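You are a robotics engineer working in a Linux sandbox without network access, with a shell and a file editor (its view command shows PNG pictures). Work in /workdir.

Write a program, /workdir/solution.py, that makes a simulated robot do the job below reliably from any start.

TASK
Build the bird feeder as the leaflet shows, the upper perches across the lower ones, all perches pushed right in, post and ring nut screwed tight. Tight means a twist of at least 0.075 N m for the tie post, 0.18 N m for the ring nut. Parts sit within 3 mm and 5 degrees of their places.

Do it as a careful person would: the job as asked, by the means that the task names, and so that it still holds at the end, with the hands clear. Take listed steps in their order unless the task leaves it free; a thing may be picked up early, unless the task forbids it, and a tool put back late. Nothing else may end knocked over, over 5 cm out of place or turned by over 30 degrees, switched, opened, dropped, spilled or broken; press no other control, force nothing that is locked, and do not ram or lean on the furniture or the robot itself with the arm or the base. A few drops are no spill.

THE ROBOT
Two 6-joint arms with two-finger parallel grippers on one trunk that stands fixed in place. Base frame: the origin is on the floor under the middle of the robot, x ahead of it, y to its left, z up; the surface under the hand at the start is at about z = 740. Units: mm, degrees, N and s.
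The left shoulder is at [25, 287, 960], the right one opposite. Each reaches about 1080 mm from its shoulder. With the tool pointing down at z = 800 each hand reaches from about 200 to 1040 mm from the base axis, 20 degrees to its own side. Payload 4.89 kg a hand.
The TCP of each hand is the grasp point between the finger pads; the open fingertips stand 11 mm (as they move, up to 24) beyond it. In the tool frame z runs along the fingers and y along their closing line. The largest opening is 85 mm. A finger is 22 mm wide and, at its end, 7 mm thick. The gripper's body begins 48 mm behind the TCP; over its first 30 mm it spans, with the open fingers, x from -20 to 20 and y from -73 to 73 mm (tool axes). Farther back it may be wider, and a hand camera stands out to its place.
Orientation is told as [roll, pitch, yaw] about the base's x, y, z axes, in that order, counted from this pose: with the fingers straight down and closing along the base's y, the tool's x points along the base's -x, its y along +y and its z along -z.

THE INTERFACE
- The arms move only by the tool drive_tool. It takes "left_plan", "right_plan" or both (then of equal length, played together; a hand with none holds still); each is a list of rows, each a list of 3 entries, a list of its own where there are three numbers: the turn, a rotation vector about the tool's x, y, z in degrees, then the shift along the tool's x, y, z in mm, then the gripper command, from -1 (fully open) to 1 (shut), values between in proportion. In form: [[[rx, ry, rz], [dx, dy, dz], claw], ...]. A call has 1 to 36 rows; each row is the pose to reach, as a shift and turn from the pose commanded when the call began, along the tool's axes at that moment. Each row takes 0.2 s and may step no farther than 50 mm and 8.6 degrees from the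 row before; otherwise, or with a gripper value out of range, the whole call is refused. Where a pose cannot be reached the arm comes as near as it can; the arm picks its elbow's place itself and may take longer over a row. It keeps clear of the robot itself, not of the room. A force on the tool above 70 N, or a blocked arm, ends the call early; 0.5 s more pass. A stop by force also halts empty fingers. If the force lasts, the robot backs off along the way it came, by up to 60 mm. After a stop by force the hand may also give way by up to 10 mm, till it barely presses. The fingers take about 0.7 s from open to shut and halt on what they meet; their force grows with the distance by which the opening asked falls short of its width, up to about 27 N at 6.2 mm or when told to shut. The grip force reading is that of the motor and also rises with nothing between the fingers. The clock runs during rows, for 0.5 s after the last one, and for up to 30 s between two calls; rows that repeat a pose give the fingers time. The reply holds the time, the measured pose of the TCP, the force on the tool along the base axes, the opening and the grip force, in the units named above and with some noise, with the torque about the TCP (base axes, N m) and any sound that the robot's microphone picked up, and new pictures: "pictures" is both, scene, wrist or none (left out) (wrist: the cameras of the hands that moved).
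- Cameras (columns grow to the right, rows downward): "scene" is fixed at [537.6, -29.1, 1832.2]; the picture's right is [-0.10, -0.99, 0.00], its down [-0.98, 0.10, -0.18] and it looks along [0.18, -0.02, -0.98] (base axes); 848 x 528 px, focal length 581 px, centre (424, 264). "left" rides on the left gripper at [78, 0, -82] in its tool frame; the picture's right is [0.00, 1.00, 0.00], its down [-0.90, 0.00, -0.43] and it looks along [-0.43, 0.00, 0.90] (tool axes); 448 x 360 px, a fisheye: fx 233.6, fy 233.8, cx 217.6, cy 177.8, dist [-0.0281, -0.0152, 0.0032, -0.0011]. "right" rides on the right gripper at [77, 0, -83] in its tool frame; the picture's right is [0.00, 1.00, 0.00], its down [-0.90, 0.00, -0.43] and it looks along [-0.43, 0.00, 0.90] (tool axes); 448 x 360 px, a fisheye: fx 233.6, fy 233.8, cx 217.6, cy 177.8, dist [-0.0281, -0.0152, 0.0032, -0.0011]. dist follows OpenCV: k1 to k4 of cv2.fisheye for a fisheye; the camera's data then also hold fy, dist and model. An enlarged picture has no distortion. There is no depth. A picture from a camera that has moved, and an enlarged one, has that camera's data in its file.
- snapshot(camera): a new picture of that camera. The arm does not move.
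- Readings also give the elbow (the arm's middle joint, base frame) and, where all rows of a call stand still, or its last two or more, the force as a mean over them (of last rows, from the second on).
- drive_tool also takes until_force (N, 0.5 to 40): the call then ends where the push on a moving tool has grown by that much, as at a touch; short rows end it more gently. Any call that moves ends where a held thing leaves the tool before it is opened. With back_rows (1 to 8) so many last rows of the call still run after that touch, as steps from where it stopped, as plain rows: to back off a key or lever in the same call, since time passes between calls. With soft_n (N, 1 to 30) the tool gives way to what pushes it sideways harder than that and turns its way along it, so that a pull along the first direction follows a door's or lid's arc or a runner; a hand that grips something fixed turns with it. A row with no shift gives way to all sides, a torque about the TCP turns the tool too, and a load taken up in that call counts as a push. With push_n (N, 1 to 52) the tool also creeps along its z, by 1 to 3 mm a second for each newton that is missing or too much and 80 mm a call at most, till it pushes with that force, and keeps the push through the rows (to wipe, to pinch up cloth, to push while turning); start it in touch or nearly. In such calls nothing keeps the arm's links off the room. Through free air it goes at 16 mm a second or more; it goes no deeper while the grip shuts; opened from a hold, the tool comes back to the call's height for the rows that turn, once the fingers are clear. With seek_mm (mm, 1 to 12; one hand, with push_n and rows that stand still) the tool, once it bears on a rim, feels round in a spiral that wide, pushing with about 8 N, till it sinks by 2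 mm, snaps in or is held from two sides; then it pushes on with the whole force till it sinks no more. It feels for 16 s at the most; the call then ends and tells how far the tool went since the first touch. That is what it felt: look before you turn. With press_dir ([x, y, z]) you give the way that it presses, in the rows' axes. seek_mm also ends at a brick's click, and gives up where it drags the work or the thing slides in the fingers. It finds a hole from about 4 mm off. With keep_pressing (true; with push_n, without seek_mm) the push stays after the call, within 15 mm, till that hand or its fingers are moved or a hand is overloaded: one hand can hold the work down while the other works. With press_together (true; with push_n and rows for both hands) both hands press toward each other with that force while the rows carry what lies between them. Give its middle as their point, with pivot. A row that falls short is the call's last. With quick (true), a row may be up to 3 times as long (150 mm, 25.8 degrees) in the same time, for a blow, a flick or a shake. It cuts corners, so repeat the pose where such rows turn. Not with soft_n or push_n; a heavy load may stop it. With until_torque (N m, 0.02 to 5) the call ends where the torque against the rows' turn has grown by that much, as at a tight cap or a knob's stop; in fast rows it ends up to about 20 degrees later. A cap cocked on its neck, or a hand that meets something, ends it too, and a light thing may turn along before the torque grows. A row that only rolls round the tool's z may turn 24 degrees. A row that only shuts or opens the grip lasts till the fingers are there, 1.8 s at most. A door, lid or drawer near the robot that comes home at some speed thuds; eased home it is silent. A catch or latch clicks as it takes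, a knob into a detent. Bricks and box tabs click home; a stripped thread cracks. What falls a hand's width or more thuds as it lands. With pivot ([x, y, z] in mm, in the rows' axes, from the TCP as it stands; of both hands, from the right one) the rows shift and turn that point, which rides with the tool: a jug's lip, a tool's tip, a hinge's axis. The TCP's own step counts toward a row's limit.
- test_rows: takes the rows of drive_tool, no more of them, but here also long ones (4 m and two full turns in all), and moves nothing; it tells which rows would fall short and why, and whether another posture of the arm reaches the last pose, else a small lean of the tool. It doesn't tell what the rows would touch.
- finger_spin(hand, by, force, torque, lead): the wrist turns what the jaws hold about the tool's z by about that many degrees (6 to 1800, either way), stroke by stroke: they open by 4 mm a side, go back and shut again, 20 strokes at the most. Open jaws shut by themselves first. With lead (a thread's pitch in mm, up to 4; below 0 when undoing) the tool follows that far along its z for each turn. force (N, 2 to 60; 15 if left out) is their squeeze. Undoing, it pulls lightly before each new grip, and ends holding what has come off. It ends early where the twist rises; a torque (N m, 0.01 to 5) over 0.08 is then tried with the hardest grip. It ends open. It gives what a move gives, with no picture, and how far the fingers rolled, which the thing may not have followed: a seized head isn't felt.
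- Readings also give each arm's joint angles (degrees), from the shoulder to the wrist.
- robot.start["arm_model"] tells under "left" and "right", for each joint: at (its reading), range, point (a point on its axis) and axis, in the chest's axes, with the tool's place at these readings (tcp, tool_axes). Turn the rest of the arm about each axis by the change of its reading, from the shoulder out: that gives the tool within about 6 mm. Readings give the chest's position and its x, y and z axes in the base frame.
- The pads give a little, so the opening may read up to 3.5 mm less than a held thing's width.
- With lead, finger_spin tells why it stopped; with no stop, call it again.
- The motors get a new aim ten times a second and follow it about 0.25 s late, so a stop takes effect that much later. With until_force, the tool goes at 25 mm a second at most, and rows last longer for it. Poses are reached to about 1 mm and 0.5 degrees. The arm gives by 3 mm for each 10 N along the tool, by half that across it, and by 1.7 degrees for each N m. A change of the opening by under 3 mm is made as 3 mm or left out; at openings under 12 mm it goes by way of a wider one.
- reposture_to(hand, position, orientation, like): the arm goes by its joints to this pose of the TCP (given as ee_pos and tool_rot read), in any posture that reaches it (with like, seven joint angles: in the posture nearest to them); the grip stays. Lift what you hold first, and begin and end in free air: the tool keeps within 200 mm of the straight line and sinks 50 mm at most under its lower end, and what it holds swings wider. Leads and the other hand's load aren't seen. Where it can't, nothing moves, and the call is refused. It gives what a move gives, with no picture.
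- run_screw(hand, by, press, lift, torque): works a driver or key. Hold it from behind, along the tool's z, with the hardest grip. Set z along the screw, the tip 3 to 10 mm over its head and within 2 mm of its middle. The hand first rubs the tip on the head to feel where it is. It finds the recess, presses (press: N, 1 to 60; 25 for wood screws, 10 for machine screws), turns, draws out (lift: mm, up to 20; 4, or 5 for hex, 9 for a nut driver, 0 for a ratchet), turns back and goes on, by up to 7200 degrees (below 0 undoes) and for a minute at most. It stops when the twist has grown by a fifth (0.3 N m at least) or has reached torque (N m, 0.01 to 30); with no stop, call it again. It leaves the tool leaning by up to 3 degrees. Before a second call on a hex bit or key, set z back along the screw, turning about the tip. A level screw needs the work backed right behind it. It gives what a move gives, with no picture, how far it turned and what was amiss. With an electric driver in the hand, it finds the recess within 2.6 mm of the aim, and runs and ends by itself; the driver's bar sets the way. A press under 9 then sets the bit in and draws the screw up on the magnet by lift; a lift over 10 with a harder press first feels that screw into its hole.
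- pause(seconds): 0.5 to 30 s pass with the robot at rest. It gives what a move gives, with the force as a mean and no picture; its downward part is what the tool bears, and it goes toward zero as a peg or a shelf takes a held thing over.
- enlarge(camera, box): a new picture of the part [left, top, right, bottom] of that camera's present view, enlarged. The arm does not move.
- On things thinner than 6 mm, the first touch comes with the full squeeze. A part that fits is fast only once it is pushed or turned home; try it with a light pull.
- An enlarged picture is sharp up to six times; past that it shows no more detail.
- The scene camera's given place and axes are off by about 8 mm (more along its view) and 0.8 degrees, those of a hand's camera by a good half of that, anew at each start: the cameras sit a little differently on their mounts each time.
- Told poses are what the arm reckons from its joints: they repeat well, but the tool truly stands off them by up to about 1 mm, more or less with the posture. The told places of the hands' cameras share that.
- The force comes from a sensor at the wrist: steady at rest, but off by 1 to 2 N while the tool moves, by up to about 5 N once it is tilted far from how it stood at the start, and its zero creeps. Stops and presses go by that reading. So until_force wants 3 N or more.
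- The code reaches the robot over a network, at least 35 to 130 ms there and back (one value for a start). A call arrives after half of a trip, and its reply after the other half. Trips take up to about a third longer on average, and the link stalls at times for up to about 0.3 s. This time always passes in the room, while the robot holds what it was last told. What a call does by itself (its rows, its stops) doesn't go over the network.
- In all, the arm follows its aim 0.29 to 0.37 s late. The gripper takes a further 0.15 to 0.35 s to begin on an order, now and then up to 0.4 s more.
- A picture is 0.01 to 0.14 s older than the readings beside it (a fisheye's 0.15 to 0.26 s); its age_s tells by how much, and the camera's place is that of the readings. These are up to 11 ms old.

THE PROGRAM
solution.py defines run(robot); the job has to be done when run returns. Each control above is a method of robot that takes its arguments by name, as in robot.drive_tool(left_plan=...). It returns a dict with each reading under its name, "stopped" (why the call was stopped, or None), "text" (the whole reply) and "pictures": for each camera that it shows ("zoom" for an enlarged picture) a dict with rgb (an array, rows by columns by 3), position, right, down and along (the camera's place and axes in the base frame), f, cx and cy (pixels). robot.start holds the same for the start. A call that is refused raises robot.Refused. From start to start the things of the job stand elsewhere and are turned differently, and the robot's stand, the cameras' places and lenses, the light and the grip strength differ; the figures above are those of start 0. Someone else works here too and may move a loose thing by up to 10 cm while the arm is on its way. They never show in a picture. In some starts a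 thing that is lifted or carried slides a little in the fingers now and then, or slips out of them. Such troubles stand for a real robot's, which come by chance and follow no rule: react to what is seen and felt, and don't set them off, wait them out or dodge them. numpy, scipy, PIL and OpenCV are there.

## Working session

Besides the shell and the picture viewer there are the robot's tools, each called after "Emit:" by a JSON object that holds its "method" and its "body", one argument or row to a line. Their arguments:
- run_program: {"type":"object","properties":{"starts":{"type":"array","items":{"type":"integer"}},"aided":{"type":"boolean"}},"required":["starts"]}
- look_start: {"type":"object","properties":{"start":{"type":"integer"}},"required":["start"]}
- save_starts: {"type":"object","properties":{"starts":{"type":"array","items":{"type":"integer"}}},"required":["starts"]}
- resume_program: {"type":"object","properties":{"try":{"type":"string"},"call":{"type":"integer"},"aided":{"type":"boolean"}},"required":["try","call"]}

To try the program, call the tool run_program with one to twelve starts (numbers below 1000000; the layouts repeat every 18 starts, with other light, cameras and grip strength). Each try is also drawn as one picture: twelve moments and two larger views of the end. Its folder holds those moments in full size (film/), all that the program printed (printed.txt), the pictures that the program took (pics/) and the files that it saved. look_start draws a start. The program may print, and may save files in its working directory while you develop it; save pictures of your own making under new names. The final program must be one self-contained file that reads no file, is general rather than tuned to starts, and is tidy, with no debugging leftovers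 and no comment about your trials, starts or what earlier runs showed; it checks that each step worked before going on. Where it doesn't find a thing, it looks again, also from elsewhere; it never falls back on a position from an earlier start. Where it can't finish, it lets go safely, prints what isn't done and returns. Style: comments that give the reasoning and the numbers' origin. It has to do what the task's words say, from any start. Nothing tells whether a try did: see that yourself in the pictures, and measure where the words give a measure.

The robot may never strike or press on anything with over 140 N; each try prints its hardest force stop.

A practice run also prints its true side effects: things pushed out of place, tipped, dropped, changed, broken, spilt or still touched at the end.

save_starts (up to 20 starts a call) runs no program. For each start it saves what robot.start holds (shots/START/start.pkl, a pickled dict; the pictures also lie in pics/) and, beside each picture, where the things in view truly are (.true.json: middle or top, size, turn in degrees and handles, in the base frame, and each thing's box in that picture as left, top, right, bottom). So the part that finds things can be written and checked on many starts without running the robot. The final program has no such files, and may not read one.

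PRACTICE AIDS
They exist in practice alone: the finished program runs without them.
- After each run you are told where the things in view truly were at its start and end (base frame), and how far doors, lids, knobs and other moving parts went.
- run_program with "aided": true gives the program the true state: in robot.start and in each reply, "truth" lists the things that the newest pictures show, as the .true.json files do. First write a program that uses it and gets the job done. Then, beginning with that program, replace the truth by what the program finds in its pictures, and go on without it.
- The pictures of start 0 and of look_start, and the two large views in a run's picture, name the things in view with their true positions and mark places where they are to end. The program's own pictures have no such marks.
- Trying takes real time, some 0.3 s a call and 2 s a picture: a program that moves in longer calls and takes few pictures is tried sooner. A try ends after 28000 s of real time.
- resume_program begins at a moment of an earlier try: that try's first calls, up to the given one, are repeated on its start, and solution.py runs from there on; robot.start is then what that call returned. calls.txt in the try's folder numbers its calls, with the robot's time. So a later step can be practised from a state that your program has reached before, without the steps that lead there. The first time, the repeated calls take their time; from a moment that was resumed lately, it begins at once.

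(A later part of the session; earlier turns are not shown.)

View /workdir/pics/m.png

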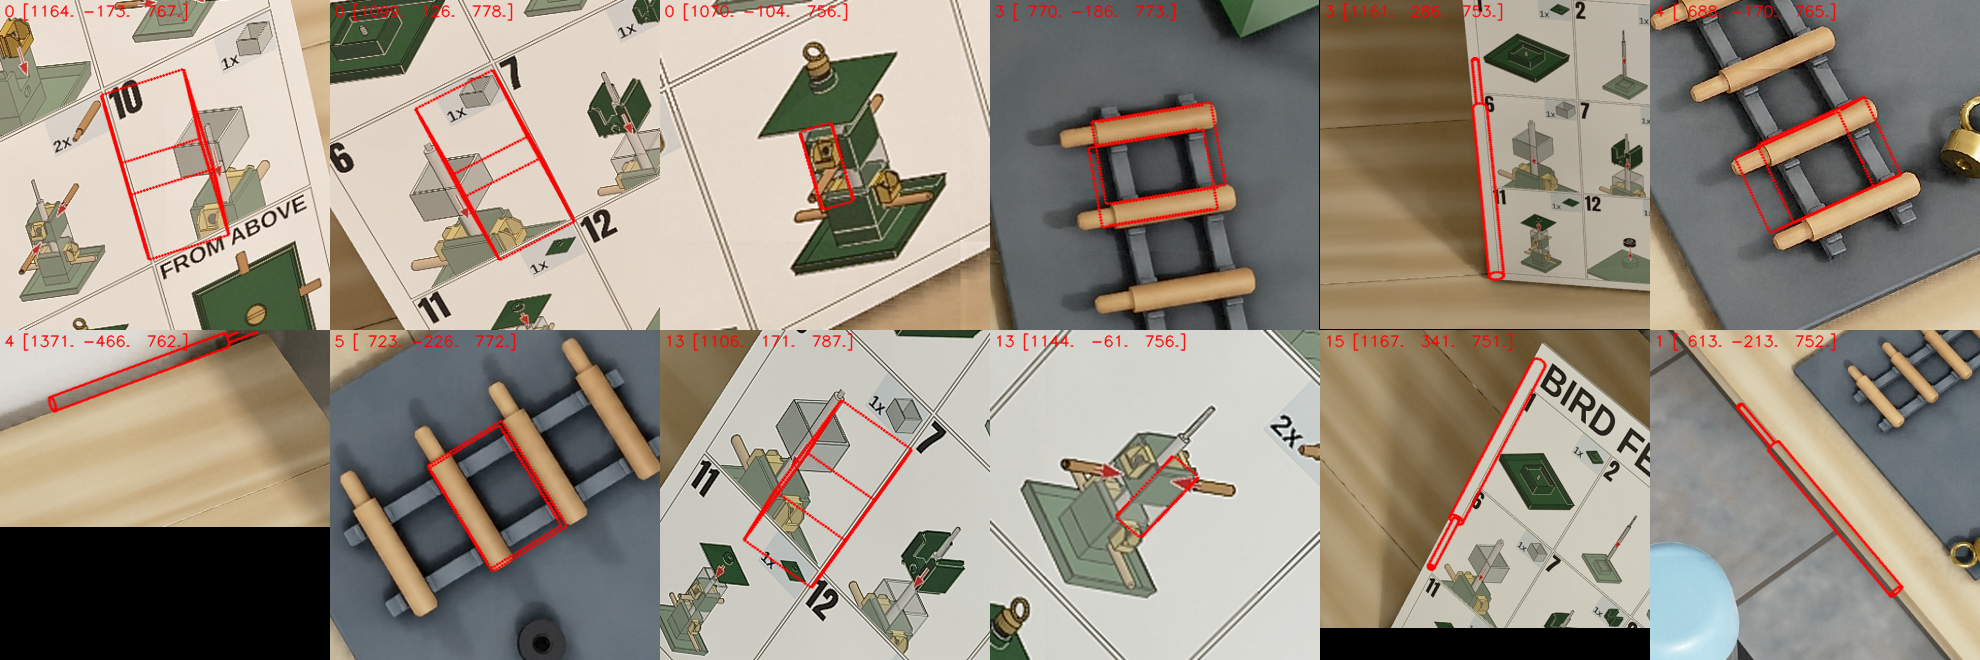

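```bash
cd /workdir; ls; ls src dev data | head -150; wc -l src/*; cat src/a_geom.py
```

```text
data
dev
pics
runs
shots
solution.py
src
start0
tab.py
data:
found0.pkl
found1.pkl
found10.pkl
found11.pkl
found12.pkl
found13.pkl
found14.pkl
found15.pkl
found16.pkl
found17.pkl
found2.pkl
found3.pkl
found4.pkl
found5.pkl
found6.pkl
found7.pkl
found8.pkl
found9.pkl
poses.pkl
scene0.pkl
scene1.pkl
scene10.pkl
scene11.pkl
scene12.pkl
scene13.pkl
scene14.pkl
scene15.pkl
scene16.pkl
scene17.pkl
scene2.pkl
scene3.pkl
scene4.pkl
scene5.pkl
scene6.pkl
scene7.pkl
scene8.pkl
scene9.pkl

dev:
M0L.pkl
base0.py
bright.py
core0.py
e1.py
e2.py
e3.py
e4.py
e5.py
lab.py
mont.py
o1.py
o10.py
o11.py
o12.py
o2.py
o3.py
o4.py
o5.py
o6.py
o7.py
o8.py
o9.py
off.py
shapes0.py
showlog.py

src:
a_geom.py
b_parts.py
c_vision.py
  188 src/a_geom.py
   74 src/b_parts.py
  289 src/c_vision.py
  551 total
import itertools
from functools import cached_property

import cv2
import numpy as np
from scipy.spatial import ConvexHull, cKDTree
from scipy.spatial.transform import Rotation

# ------------------------------------------------------------------ geometry
# Poses are 4x4 matrices; lengths are in mm and angles in degrees throughout.

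X, Y, Z = np.eye(3)
norm = np.linalg.norm


def rot(vector):
    return cv2.Rodrigues(np.radians(np.asarray(vector, float)))[0]


def pose(R=np.eye(3), p=(0, 0, 0)):
    T = np.eye(4)
    T[:3, :3], T[:3, 3] = R, p
    return T


def turn(vector):
    return pose(rot(vector))


def shift(vector):
    return pose(p=vector)


def motion(d):
    """The pose that six numbers stand for: a shift, then a rotation vector."""
    return pose(rot(d[3:]), d[:3])


def six(T):
    return np.r_[T[:3, 3], Rotation.from_matrix(T[:3, :3]).as_rotvec(degrees=True)]


def inv(T):
    return pose(T[:3, :3].T, -T[:3, :3].T @ T[:3, 3])


def about(frame, T):
    """The motion T, given in the axes of frame, as a motion in the axes that frame is given in."""
    return frame @ T @ inv(frame)


def apply(T, points):
    return np.asarray(points, float) @ T[:3, :3].T + T[:3, 3]


def unit(v):
    return v / np.maximum(norm(v, axis=-1, keepdims=True), 1e-9)


def angle(a, b):
    return float(np.degrees(np.arccos(np.clip(unit(a) @ unit(b), -1, 1))))


def block(xs, ys, zs):
    return np.array(list(itertools.product(xs, ys, zs)), float)


def prism(outline, axis, ends):
    return np.array([np.insert(np.array(p, float), axis, end) for p in outline for end in ends])


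def mirrored(solids, axis):
    return solids + [s * (1 - 2 * np.eye(3)[axis]) for s in solids]


def four_sides(solids):
    return [s @ rot(Z * a).T for a in (0, 90, 180, 270) for s in solids]


def circle(centre, axis, radius, n):
    """n points of a circle, and its direction at each."""
    u = np.roll(axis, 1)
    v = np.cross(axis, u)
    a = (np.arange(n)[:, None] + .5) * 2 * np.pi / n
    return centre + radius * (np.cos(a) * u + np.sin(a) * v), np.cos(a) * v - np.sin(a) * u


class Shape:
    """A union of convex solids, with points along every line that a camera can see on it.

    solids: corner lists. turned: (axis, [(height, radius), ...]) profiles of round bodies.
    circles: (centre, axis, radius) of hole rims. hoop: (centre, axis, radius, wire radius).
    step: spacing of the line points. clear: the far edges show through.
    """

    def __init__(self, solids=(), turned=(), circles=(), hoop=None, step=1.5, clear=False):
        self.solids, self.clear = list(solids), clear
        circles, lines = list(circles), []

        def add(points, directions, radius=0.0):
            # With a radius, the points lie on an axis and what shows is the outline beside it.
            for r in {radius, -radius}:
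                lines.append(np.c_[points, np.broadcast_to(directions, points.shape), np.full(len(points), r)])

        for axis, profile in turned:
            circles += [(axis * h, axis, r) for h, r in profile]
            for (h0, r0), (h1, r1) in zip(profile, profile[1:]):
                if h1 > h0:
                    self.solids.append(np.vstack([circle(axis * h, axis, r, 16)[0] for h, r in ((h0, r0), (h1, r1))]))
                if r0 == r1:
                    add(np.linspace(h0, h1, int((h1 - h0) / step) + 3)[1:-1, None] * axis, axis, r0)
        for centre, axis, radius in circles:
            add(*circle(centre, axis, radius, max(16, int(6.3 * radius / step))))
        if hoop:
            centre, axis, radius, wire = hoop
            points, directions = circle(centre, axis, radius, 48)
            add(points, directions, wire)
            for k in range(0, 48, 6):
                self.solids.append(np.vstack([p + .9 * wire * np.array([axis, -axis, unit(p - centre), unit(centre - p)])
                                              for p in points[[k - 6, k - 3, k]]]))
        planes = [ConvexHull(s).equations for s in self.solids]
        self.faces = [p[np.unique(p.round(4), axis=0, return_index=True)[1]] for p in planes]
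        self.planes = np.vstack(self.faces)
        self.first = np.cumsum([0] + [len(f) for f in self.faces[:-1]])
        for corners, faces in zip(solids, self.faces):
            for points, direction in self._creases(corners, faces, step):
                add(points, direction)
        lines = np.vstack(lines)
        key = np.c_[lines[:, :3], np.abs(lines[:, 3:6]), lines[:, 6]].round(1)
        lines = lines[np.sort(np.unique(key, axis=0, return_index=True)[1])]
        self.points, self.directions, self.radii = lines[:, :3], lines[:, 3:6], lines[:, 6]
        self.corners = np.vstack(self.solids)
        self.middle = (self.corners.min(0) + self.corners.max(0)) / 2
        self.radius = norm(self.corners - self.middle, axis=1).max()

    def _creases(self, corners, faces, step):
        """The edges of one solid, less the stretches that are buried in a neighbour or flush with it."""
        on = np.abs(corners @ faces[:, :3].T + faces[:, 3]) < 2e-3
        a = np.radians(np.arange(7, 360, 15))[:, None]
        for i, j in itertools.combinations(range(len(corners)), 2):
            along = corners[j] - corners[i]
            if (on[i] & on[j]).sum() >= 2 and norm(along) > step:
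                n = round(norm(along) / step)
                points = corners[i] + (np.arange(n)[:, None] + .5) / n * along
                u = faces[on[i] & on[j]][0, :3]
                probes = points[:, None] + .1 * (np.cos(a) * u + np.sin(a) * np.cross(unit(along), u))
                inside = (self.distance(probes.reshape(-1, 3)) < 0).reshape(n, -1).mean(1)
                yield points[(inside != .5) & (inside < .95)], unit(along)

    @cached_property
    def skin(self):
        """Points all over the surface, for clearance checks; closer together than a finger is thick."""
        gap = 3 if self.radius < 60 else 5
        found = [self.corners, self.points[self.radii == 0]]
        for corners, faces in zip(self.solids, self.faces):
            for plane in faces:
                flat = corners[np.abs(corners @ plane[:3] + plane[3]) < 2e-3]
                u = unit(flat[1] - flat[0])
                axes = np.array([u, np.cross(plane[:3], u)])
                spans = [np.linspace(c.min(), c.max(), int(np.ptp(c) / gap) + 2) for c in axes @ flat.T]
                points = np.array(list(itertools.product(*spans))) @ axes - plane[3] * plane[:3]
                found.append(points[(points @ faces[:, :3].T + faces[:, 3]).max(1) < 2e-3])
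        points = np.vstack(found)
        points = points[self.distance(points) > -.2]
        return points[np.unique(np.round(points / gap * 1.5), axis=0, return_index=True)[1]]

    def distance(self, points):
        return np.maximum.reduceat(points @ self.planes[:, :3].T + self.planes[:, 3], self.first, axis=1).min(1)

    def hides(self, points, eye):
        """Which of the points' lines of sight pass through the shape (shrunk a hair, to spare its own edges)."""
        normals = self.planes[:, :3].T.astype(np.float32)
        depth = points.astype(np.float32) @ normals + (self.planes[:, 3] + .12).astype(np.float32)
        slope = (eye - points).astype(np.float32) @ normals + np.float32(1e-9)
        t = -depth / slope
        enter = np.maximum.reduceat(np.where(slope < 0, t, 0), self.first, axis=1)
        leave = np.minimum.reduceat(np.where(slope > 0, t, 1), self.first, axis=1)
        return (np.maximum(enter, 0) < np.minimum(leave, 1)).any(1)

    def outline(self, eye, every=1):
        """The line points that show from the eye, with the lines' directions and the points' numbers."""
        numbers = np.arange(0, len(self.points), every)
        points, directions = self.points[numbers], self.directions[numbers]
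        points = points + self.radii[numbers, None] * unit(np.cross(directions, points - eye))
        seen = slice(None) if self.clear else ~self.hides(points, eye)
        return points[seen], directions[seen], numbers[seen]
```

```bash
cd /workdir; cat src/b_parts.py
```

```text
# --------------------------------------------------------------------- parts
# The kit's sizes, as measured in the hand cameras' pictures (to about 0.2 mm).

def dish_shape():
    def wall(section):
        return np.array([(x, side * x, z) for x, z in section for side in (-1, 1)])

    rim = wall([(64.8, 3.8), (67, 15), (64, 15), (61.1, 3.8)])
    socket = wall([(28, 3.8), (28, 26), (25.9, 26), (25, 24.9), (25, 3.8)])
    floors = [block((-64.8, 64.8), (-64.8, 64.8), (0, 3.8)), block((-25, 25), (-25, 25), (3.8, 16))]
    return Shape(four_sides([rim, socket]) + floors, turned=[(Z, [(16, 2.9), (26.5, 2.9), (28, 2)])], step=2.5)


def collar_shape():
    """Slots and perch holes face +x and -x; the lips on the plain walls enter the dish or a tube."""
    lip = np.vstack([block((-24.7, 24.7), (21.55, 24.65), (3, 61)), block((-22.55, 22.55), (21.55, 23.65), (0, 64))])
    jamb = prism([(12, 8), (27.8, 8), (27.8, 56), (14, 56), (12, 54)], 0, (24, 28))
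    plain = [block((-28, 28), (24.65, 27.8), (8, 56)), lip]
    slotted = mirrored([jamb], 1) + [block((24, 28), (-12, 12), (8, 28)), block((9, 24), (-10, 10), (8, 28))]
    return Shape(mirrored(plain, 1) + mirrored(slotted, 0), circles=[(Z * 18 + X * x, X, 5.5) for x in (-28, 28)])


def port_shape():
    """The cheeks point along +x; the collar's wall runs in the groove between the two flanges."""
    flange = [(-13.2, -13.55), (13.2, -13.55), (15, -11.75), (15, 14), (-15, 14), (-15, -11.75)]
    cheek = prism([(-2.13, -13.55), (11.8, -13.55), (11.8, 6.4), (4.8, 14), (-2.13, 14)], 1, (10.4, 13))
    return Shape([prism(flange, 0, (-12, -9.4)), prism(flange, 0, (-4.93, -2.13)),
                  block((-9.4, -4.93), (-11.72, 11.72), (-13.55, 14)), block((-2.13, 11.8), (-13, 13), (-13.55, -11)),
                  block((9.2, 11.8), (-13, 13), (-13.55, -3.5))] + mirrored([cheek], 1),
                 circles=[(X * -2.13, X, 7)], step=1)


def roof_shape():
    slopes = np.vstack([block((-58, 58), (-58, 58), (7, 9)), block((-16, 16), (-16, 16), (24,))])
    return Shape([slopes, block((-24.6, 24.6), (-24.6, 24.6), (0, 7))], turned=[(Z, [(24, 13.8), (36, 13.8)])],
                 circles=[(Z * 36, Z, 3.4)], step=2)


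def turns(axis, count):
    return [turn(axis * 360 * k / count) for k in range(count)]


class Kind:
    """One kind of part.

    alike: the turns that leave it as it is. ups: its directions that can point up when it lies loose, likeliest first.
    pinches: (closing direction, width, best place for the pads) of the ways to hold it.
    """

    def __init__(self, name, count, colour, shape, alike, ups, pinches):
        self.name, self.count, self.colour, self.shape = name, count, colour, shape
        self.alike, self.ups, self.pinches = alike, ups, pinches


ROUND = 24  # a round part is planned as if it had this many sides
DISH = Kind("dish", 1, "green", dish_shape(), turns(Z, 4), [Z], [(Y, 56, Z * 18)])
COLLAR = Kind("collar", 2, "green", collar_shape(), turns(Z, 2), [Z, Y, X, -Z], [(Y, 55.6, Z * 36), (X, 56, Z * 36)])
ROOF = Kind("roof", 1, "green", roof_shape(), turns(Z, 4), [Z, -Z], [(Y, 27.6, Z * 31)])
PORT = Kind("port", 4, "yellow", port_shape(), turns(Z, 1), [Z, X, -X, Y, -Y, -Z], [(Y, 26, X * 5)])
TUBE = Kind("tube", 2, "any", Shape(four_sides([block((24.95, 28), (-28, 28), (0, 40))]), clear=True),
            turns(Z, 4), [Z, X], [(Y, 56, Z * 22)])
PERCH = Kind("perch", 4, "wood", Shape(turned=[(X, [(-37.5, 2.8), (-36, 4), (-20.7, 4), (-20.7, 6), (36, 6), (37.5, 4.7)])]),
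             turns(X, ROUND), [Z], [(Y, 12, X * 9)])
POST = Kind("post", 1, "any", Shape(turned=[(Z, [(0, 6.5), (180, 6.5), (180, 2.9), (232.5, 2.9), (234, 2)])], step=2),
            turns(Z, ROUND), [Z, X], [(Y, 13, Z * 120)])
WASHER = Kind("washer", 1, "black", Shape(turned=[(Z, [(0, 11), (9, 11)])], circles=[(Z * 9, Z, 4.9)], step=1),
              turns(Z, ROUND), [Z, X], [(Y, 22, Z * 5)])
NUT = Kind("ring nut", 1, "yellow", Shape(turned=[(Z, [(0, 12), (12, 12), (18, 5)])], hoop=(Z * 27, X, 10, 2), step=1),
           turns(Z, ROUND), [rot(Z * a) @ X for a in range(0, 180, 30)] + [Z], [(Y, 24, Z * 6)])
LEAFLET = Kind("leaflet", 1, "white", Shape([prism([(-75, 0), (-73, 0), (77, 261), (75, 261)], 1, (-210, 210))], step=6),
               turns(Z, 1), [Z], [])
KINDS = [DISH, ROOF, COLLAR, PORT, NUT, PERCH, WASHER, POST, TUBE]
```

```bash
cd /workdir; cat src/c_vision.py
```

```text
# -------------------------------------------------------------------- vision
# A part is located by laying the lines of its shape onto the edges in a picture.

def sample(image, xy):
    return cv2.remap(image, np.ascontiguousarray(xy, np.float32), None, cv2.INTER_LINEAR)


class Picture:
    """A picture without distortion, with its camera's pose (x right, y down, z along the view)."""

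    def __init__(self, rgb, camera, f, centre):
        self.rgb, self.camera, self.f, self.centre = rgb, camera, f, np.asarray(centre, float)
        self.eye = camera[:3, 3]
        self.size = np.array(rgb.shape[1::-1])
        self.votes = {}

    @staticmethod
    def told(data):
        axes = Rotation.from_matrix(np.c_[data["right"], data["down"], data["along"]]).as_matrix()
        return Picture(data["rgb"], pose(axes, data["position"]), data["f"], [data["cx"] - .5, data["cy"] - .5])

    def seen_from(self, camera):
        return Picture(self.rgb, camera, self.f, self.centre)

    def project(self, points):
        p = apply(inv(self.camera), points)
        return p[..., :2] / np.maximum(p[..., 2:], 1) * self.f + self.centre

    def scale(self, point):
        """Pixels per mm at a point."""
        return self.f / max(apply(inv(self.camera), point)[2], 1)

    def at_height(self, xy, z):
        ray = np.r_[(np.asarray(xy) - self.centre) / self.f, 1] @ self.camera[:3, :3].T
        return self.eye + ray * (z - self.eye[2]) / ray[2]

    def around(self, point, radius):
        """The cut-out that shows what is within radius of a point."""
        middle, half = np.clip(self.project(point), 0, self.size), radius * self.scale(point) + 8
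        (left, top), (right, bottom) = np.clip([middle - half, middle + half], 0, self.size).astype(int)
        return Picture(self.rgb[top:bottom, left:right], self.camera, self.f, self.centre - [left, top])

    def shrunk(self, times):
        times = max(1, round(times))
        rgb = cv2.resize(self.rgb, None, fx=1 / times, fy=1 / times, interpolation=cv2.INTER_AREA)
        return Picture(rgb, self.camera, self.f / times, (self.centre + .5) / times - .5)

    def silhouette(self, shape, T, margin=0):
        mask = np.zeros(self.rgb.shape[:2], np.uint8)
        width = round(2 * margin * self.scale(T[:3, 3]))
        for corners in shape.solids:
            hull = cv2.convexHull(self.project(apply(T, corners)).round().astype(np.int32))
            cv2.fillConvexPoly(mask, hull, 1)
            if width:
                cv2.polylines(mask, [hull], True, 1, width)
        return mask > 0

    @cached_property
    def slopes(self):
        """Colour gradients, and their usual size. The root makes the grain equal in light and shade."""
        tone = cv2.GaussianBlur(np.sqrt(self.rgb.astype(np.float32) + 10), (0, 0), .9)
        gx, gy = (cv2.Sobel(tone, cv2.CV_32F, *d, scale=1 / 8) for d in ((1, 0), (0, 1)))
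        return gx, gy, float(np.median(np.sqrt((gx ** 2 + gy ** 2).sum(2)))) + .005

    @cached_property
    def colours(self):
        """Masks by colour. Hues are log ratios to green, set so that the table's wood reads alike in any light."""
        tone = np.log(cv2.blur(self.rgb, (3, 3)).astype(np.float32) + 4)
        light = tone[..., 1]
        red, blue = tone[..., 0] - light, tone[..., 2] - light
        wood = (red > 0) & (blue > -.7) & (blue < -.12)
        if wood.mean() > .1:
            red, blue = red - np.median(red[wood]) + .17, blue - np.median(blue[wood]) - .33
        around = cv2.resize(cv2.medianBlur(cv2.resize(self.rgb[..., 1], (128, 128)), 15), tuple(self.size))
        green, yellow = (red < -.15) & (blue < -.1), (red > -.05) & (blue < -.8)
        return {"green": green, "yellow": yellow, "wood": (red > 0) & (blue < -.22) & ~yellow,
                "black": (light < np.log(around + 4.0) - .4) & ~green & ~yellow,
                "white": (blue > -.2) & (light > np.median(light) - .2) & ~green, "any": ~green & ~yellow}

    @cached_property
    def corners(self):
        """How much there is of edges in two directions at each pixel: parts have them, seams and tray rims do not."""
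        gx, gy, grain = self.slopes
        xx, xy, yy = ((a * b).sum(2) for a, b in ((gx, gx), (gx, gy), (gy, gy)))
        weight = np.maximum(xx + yy - 4 * grain ** 2, 0) / (xx + yy + 16 * grain ** 2) / (xx + yy + 1e-9)
        xx, xy, yy = (cv2.GaussianBlur(m * weight, (0, 0), 6) for m in (xx, xy, yy))
        return np.maximum((xx + yy) / 2 - np.hypot((xx - yy) / 2, xy), 0)

    def lines(self, shape, T, blockers=(), every=1):
        """The shape's line points that show: place, pixel, direction across the line, pixels per mm of shift."""
        points, directions, numbers = shape.outline(apply(inv(T), self.eye), every)
        points = apply(T, points)
        xy = self.project(points)
        normals = np.cross(directions @ T[:3, :3].T, unit(points - self.eye))
        keep = (xy > 3).all(1) & (xy < self.size - 4).all(1) & (norm(normals, axis=1) > .25)
        for other, at in blockers:
            keep[keep] = ~other.hides(apply(inv(at), points[keep]), apply(inv(at), self.eye))
        points, normals = points[keep], normals[keep]
        across = normals @ self.camera[:3, :2]
        length = norm(across, axis=1, keepdims=True)
        lever = normals / length * self.f / ((points - self.eye) @ self.camera[:3, 2:3])
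        return points, xy[keep], across / length, lever, numbers[keep]

    def edges_near(self, xy, across, reach):
        """Offset and strength (0 to 1) of the best edge within reach pixels of each line point."""
        steps = np.arange(-reach - 1, reach + 2)
        track = xy[:, None] + steps[:, None] * across[:, None]
        along = (across[:, ::-1] * [1, -1])[:, None]
        gx, gy = (sum(sample(g, track + k * along) for k in (-2, 0, 2)) / 3 for g in self.slopes[:2])
        nx, ny = across.T[:, :, None, None]
        power = norm(gx * nx + gy * ny, axis=2)
        clean = np.maximum(power - norm(gx * ny - gy * nx, axis=2) - self.slopes[2], 0)[:, 1:-1]
        before, here, after = power[:, :-2], power[:, 1:-1], power[:, 2:]
        peak = (here >= before) & (here > after)
        offset = steps[1:-1] + peak * .5 * (before - after) / np.minimum(before - 2 * here + after, -1e-6)
        strength = peak * clean / (clean + 3 * self.slopes[2])
        best = np.arange(len(xy)), np.argmax(strength * np.exp(-(offset / reach) ** 2), axis=1)
        return offset[best], strength[best]

    def edge_cells(self, cell):
        """Edge strength in eight directions, pooled over cells; less its local mean, so clutter does not count."""
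        if cell not in self.votes:
            gx, gy, grain = self.slopes
            xx, xy, yy = ((a * b).sum(2) for a, b in ((gx, gx), (gx, gy), (gy, gy)))
            maps = []
            for a in np.arange(8) * np.pi / 8:
                c, s = float(np.cos(a)), float(np.sin(a))
                power = np.maximum(c * c * xx + 2 * c * s * xy + s * s * yy, 0)
                clean = np.maximum(np.sqrt(power) - 1.5 * np.sqrt(np.maximum(xx + yy - power, 0)) - grain, 0)
                clean = cv2.dilate(cv2.blur(clean / (clean + 3 * grain), (3, 3)), np.ones((cell | 1, cell | 1)))
                pooled = cv2.blur(clean, (cell, cell))[cell // 2::cell, cell // 2::cell]
                maps.append(pooled - .7 * cv2.blur(pooled, (9, 9)))
            self.votes[cell] = np.array(maps)
        return self.votes[cell]

    def search(self, shape, poses, radius, spread, step, blockers=()):
        """Slides each pose over the picture in steps, by up to radius; (vote, pose) at its best place, best first.

        spread (3x3) weighs the shifts in space that would give the same shift in the picture.
        """
        middle = apply(poses[0], shape.middle)
        cell = max(2, round(step * self.scale(middle)))
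        n = int(radius * self.scale(middle) / cell) + 1
        padded = np.pad(self.edge_cells(cell), ((0, 0), (n, n), (n, n)))
        windows = np.lib.stride_tricks.sliding_window_view(padded, (2 * n + 1, 2 * n + 1), (1, 2))
        J = (self.project(middle + np.eye(3)) - self.project(middle)).T
        to_space = spread @ J.T @ np.linalg.inv(J @ spread @ J.T)
        found = []
        for T in poses:
            _, xy, across, _, _ = self.lines(shape, T, blockers, every=len(shape.points) // 450 + 1)
            if len(xy) >= 10:
                direction = np.round(np.arctan2(across[:, 1], across[:, 0]) / np.pi * 8).astype(int) % 8
                u, v = np.minimum((xy + .5) // cell, np.array(windows.shape[2:0:-1]) - 1).astype(int).T
                votes = windows[direction, v, u].sum(0) / (len(xy) + 10)
                dv, du = np.unravel_index(votes.argmax(), votes.shape)
                found.append((float(votes.max()), shift(to_space @ (np.array([du, dv]) - n) * cell) @ T))
        return sorted(found, key=lambda f: -f[0])


class Fit:
    """A shape's pose in a picture, refined from start by least squares on its edges.

    What is known beforehand: the pose is near expected, within sigma (three shifts, three turns) about frame.
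    score is the share of the shape's lines that lie on a clear edge; weight is the fit's information matrix.
    """

    def __init__(self, picture, shape, start, expected, frame, sigma, blockers=(), reaches=(8, 6, 4, 3, 2, 2)):
        self.pose, self.score, self.merit, self.count = start, 0.0, -1.0, 0
        prior = np.diag(1 / np.square(sigma))
        for reach in reaches:
            points, xy, across, lever, _ = picture.lines(shape, self.pose, blockers)
            if len(xy) < 20:
                return
            offset, strength = picture.edges_near(xy, across, reach)
            off = six(inv(frame) @ self.pose @ inv(expected) @ frame)
            here = frame @ shift(off[:3])
            lever = lever @ frame[:3, :3]
            J = np.c_[lever, np.radians(np.cross(apply(inv(here), points), lever))]
            step = np.zeros(6)
            for _ in range(4):
                # Neighbouring points share their errors, so each counts for less than its half pixel of scatter.
                w = .4 * strength / (1 + ((offset - J @ step) / (.3 * reach)) ** 2) ** 2
                self.weight = J.T @ (J * w[:, None])
                step = np.linalg.solve(self.weight + prior, J.T @ (w * offset) - prior @ off)
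            self.pose = about(here, motion(step)) @ self.pose
        self.count = len(xy)
        self.score = float(np.sum(strength * np.exp(-(offset - J @ step) ** 2)) / (len(xy) + 10))
        self.merit = self.score - .004 * float(off @ prior @ off)


def locate(picture, shape, expected, frame, sigma, blockers=(), tries=24, keep=4):
    """The best Fit near an expected pose. It starts from many poses, as parallel edges can trap a single start."""
    sigma = np.asarray(sigma, float)
    draws = np.random.default_rng(0).uniform(-1.6, 1.6, (tries, 6)) * sigma
    draws[0] = 0
    spread = frame[:3, :3] @ np.diag(sigma[:3] ** 2) @ frame[:3, :3].T
    poses = [about(frame, motion(d)) @ expected for d in draws]
    found = picture.search(shape, poses, 3.5 * sigma[:3].max(), spread, min(shape.radius / 22, 2), blockers)
    starts = [expected] + [T for _, T in found[:keep]]
    return max((Fit(picture, shape, T, expected, frame, sigma, blockers) for T in starts), key=lambda fit: fit.merit)


def resting_poses(kind, floor):
    """The kind lying every way that it can on a level floor, middle over the origin, in 6 degree steps of turn."""
    poses = []
    for up in kind.ups:
        lying = turn(unit(np.cross(up, Z) if abs(up[2]) < 1 else X) * angle(up, Z)) @ shift(-kind.shape.middle)
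        lying = shift(Z * (floor - apply(lying, kind.shape.corners)[:, 2].min())) @ lying
        repeats = sum(np.allclose(S[:3, :3] @ up, up) for S in kind.alike)
        poses += [turn(Z * a) @ lying for a in np.arange(0, 360 / repeats, 6 if repeats < ROUND else 360)]
    return poses


def overlap(a, at_a, b, at_b):
    """Do two shapes claim the same space, or one stand within the other?"""
    if norm(apply(at_a, a.middle) - apply(at_b, b.middle)) > a.radius + b.radius:
        return False
    for shape, other, T in ((a, b, inv(at_b) @ at_a), (b, a, inv(at_a) @ at_b)):
        if np.mean(other.distance(apply(T, shape.points[::7])) < -.5) > .04:
            return True
    return False


def find(picture, kind, wanted, known, within, unsure=4):
    """Fits of up to wanted parts of a kind that lie loose in a picture, best first.

    known: (shape, pose) of what is accounted for. within(point): may a part lie there? unsure: mm of doubt in height.
    """
    shape, level = kind.shape, picture.at_height(picture.size / 2, TRAY)
    coarse = picture.overview = getattr(picture, "overview", None) or picture.shrunk(picture.scale(level))
    gate = coarse.colours[kind.colour]
    free = np.ones(gate.shape, bool)
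    for other, T in known:
        free &= ~coarse.silhouette(other, T, 3)
    width = min(shape.radius, 60) * coarse.scale(level)
    lure = gate if kind.colour in ("green", "yellow", "white") else coarse.corners * cv2.blur(gate * 1.0, (9, 9))
    lure = (lure * free).astype(np.float32)
    resting = resting_poses(kind, TRAY - 3)
    height = np.mean([T[2] @ np.r_[shape.middle, 1] for T in resting])
    fits, looks = [], 0
    for _ in range(400):
        heat = cv2.blur(lure, (int(width) | 1,) * 2)
        row, column = np.unravel_index(heat.argmax(), heat.shape)
        sure = sum(fit.score > SURE for fit in fits) >= wanted
        if sure or heat.max() < (.1 if lure.max() == 1 else .002) or looks >= 25 + 3 * wanted:
            break
        spot = coarse.at_height([column, row], height)
        cv2.circle(lure, (int(column), int(row)), int(.7 * width), 0, -1)
        if not within(spot):
            continue
        looks += 1
        near = picture.around(spot, 2.1 * shape.radius + 10)
        near = near.shrunk(near.scale(spot) * shape.radius / 110)
        blockers = [(s, T) for s, T in known if not s.clear and norm(apply(T, s.middle) - spot) < s.radius + 2 * shape.radius]
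        found = near.search(shape, [shift(spot * [1, 1, 0]) @ T for T in resting], shape.radius, np.diag([1, 1, 1e-4]), shape.radius / 25)
        trials = []
        for vote, T in found[:8]:
            if vote > .75 * found[0][0] and not any(near_alike(kind, T, other, 8, 14) for other in trials):
                trials.append(T)
        best = None
        for T in trials[:4]:
            for _ in range(2):
                lean = min(9, 450 / shape.radius)
                fit = locate(near, shape, T, shift(apply(T, shape.middle)), [3, 3, unsure, lean, lean, 3], blockers, tries=30, keep=2)
                T = fit.pose
                if fit.score < .2 or fit.score > SURE:
                    break
            inside = coarse.silhouette(shape, T)
            fit.merit = fit.score - max(0, .6 - gate[inside].mean()) if inside.any() else 0
            if not any(overlap(shape, T, *other) for other in known) and (best is None or fit.merit > best.merit):
                best = fit
        if best is not None and best.merit > LIKELY:
            rivals = [fit for fit in fits if overlap(shape, best.pose, shape, fit.pose)]
            if all(fit.merit < best.merit for fit in rivals):
                fits = [fit for fit in fits if fit not in rivals] + [best]
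            if best.score > SURE:
                lure[coarse.silhouette(shape, best.pose, 3)] = 0
    return sorted(fits, key=lambda fit: -fit.merit)[:wanted]


def near_alike(kind, A, B, mm, degrees):
    """Are two poses of a part the same, within limits, if its symmetry is allowed for?"""
    if norm(apply(A, kind.shape.middle) - apply(B, kind.shape.middle)) > mm:
        return False
    return any(np.trace((inv(A) @ B @ S)[:3, :3]) > 1 + 2 * np.cos(np.radians(degrees)) for S in kind.alike)


TABLE, TRAY = 740, 749
LIKELY, SURE = .3, .47
```

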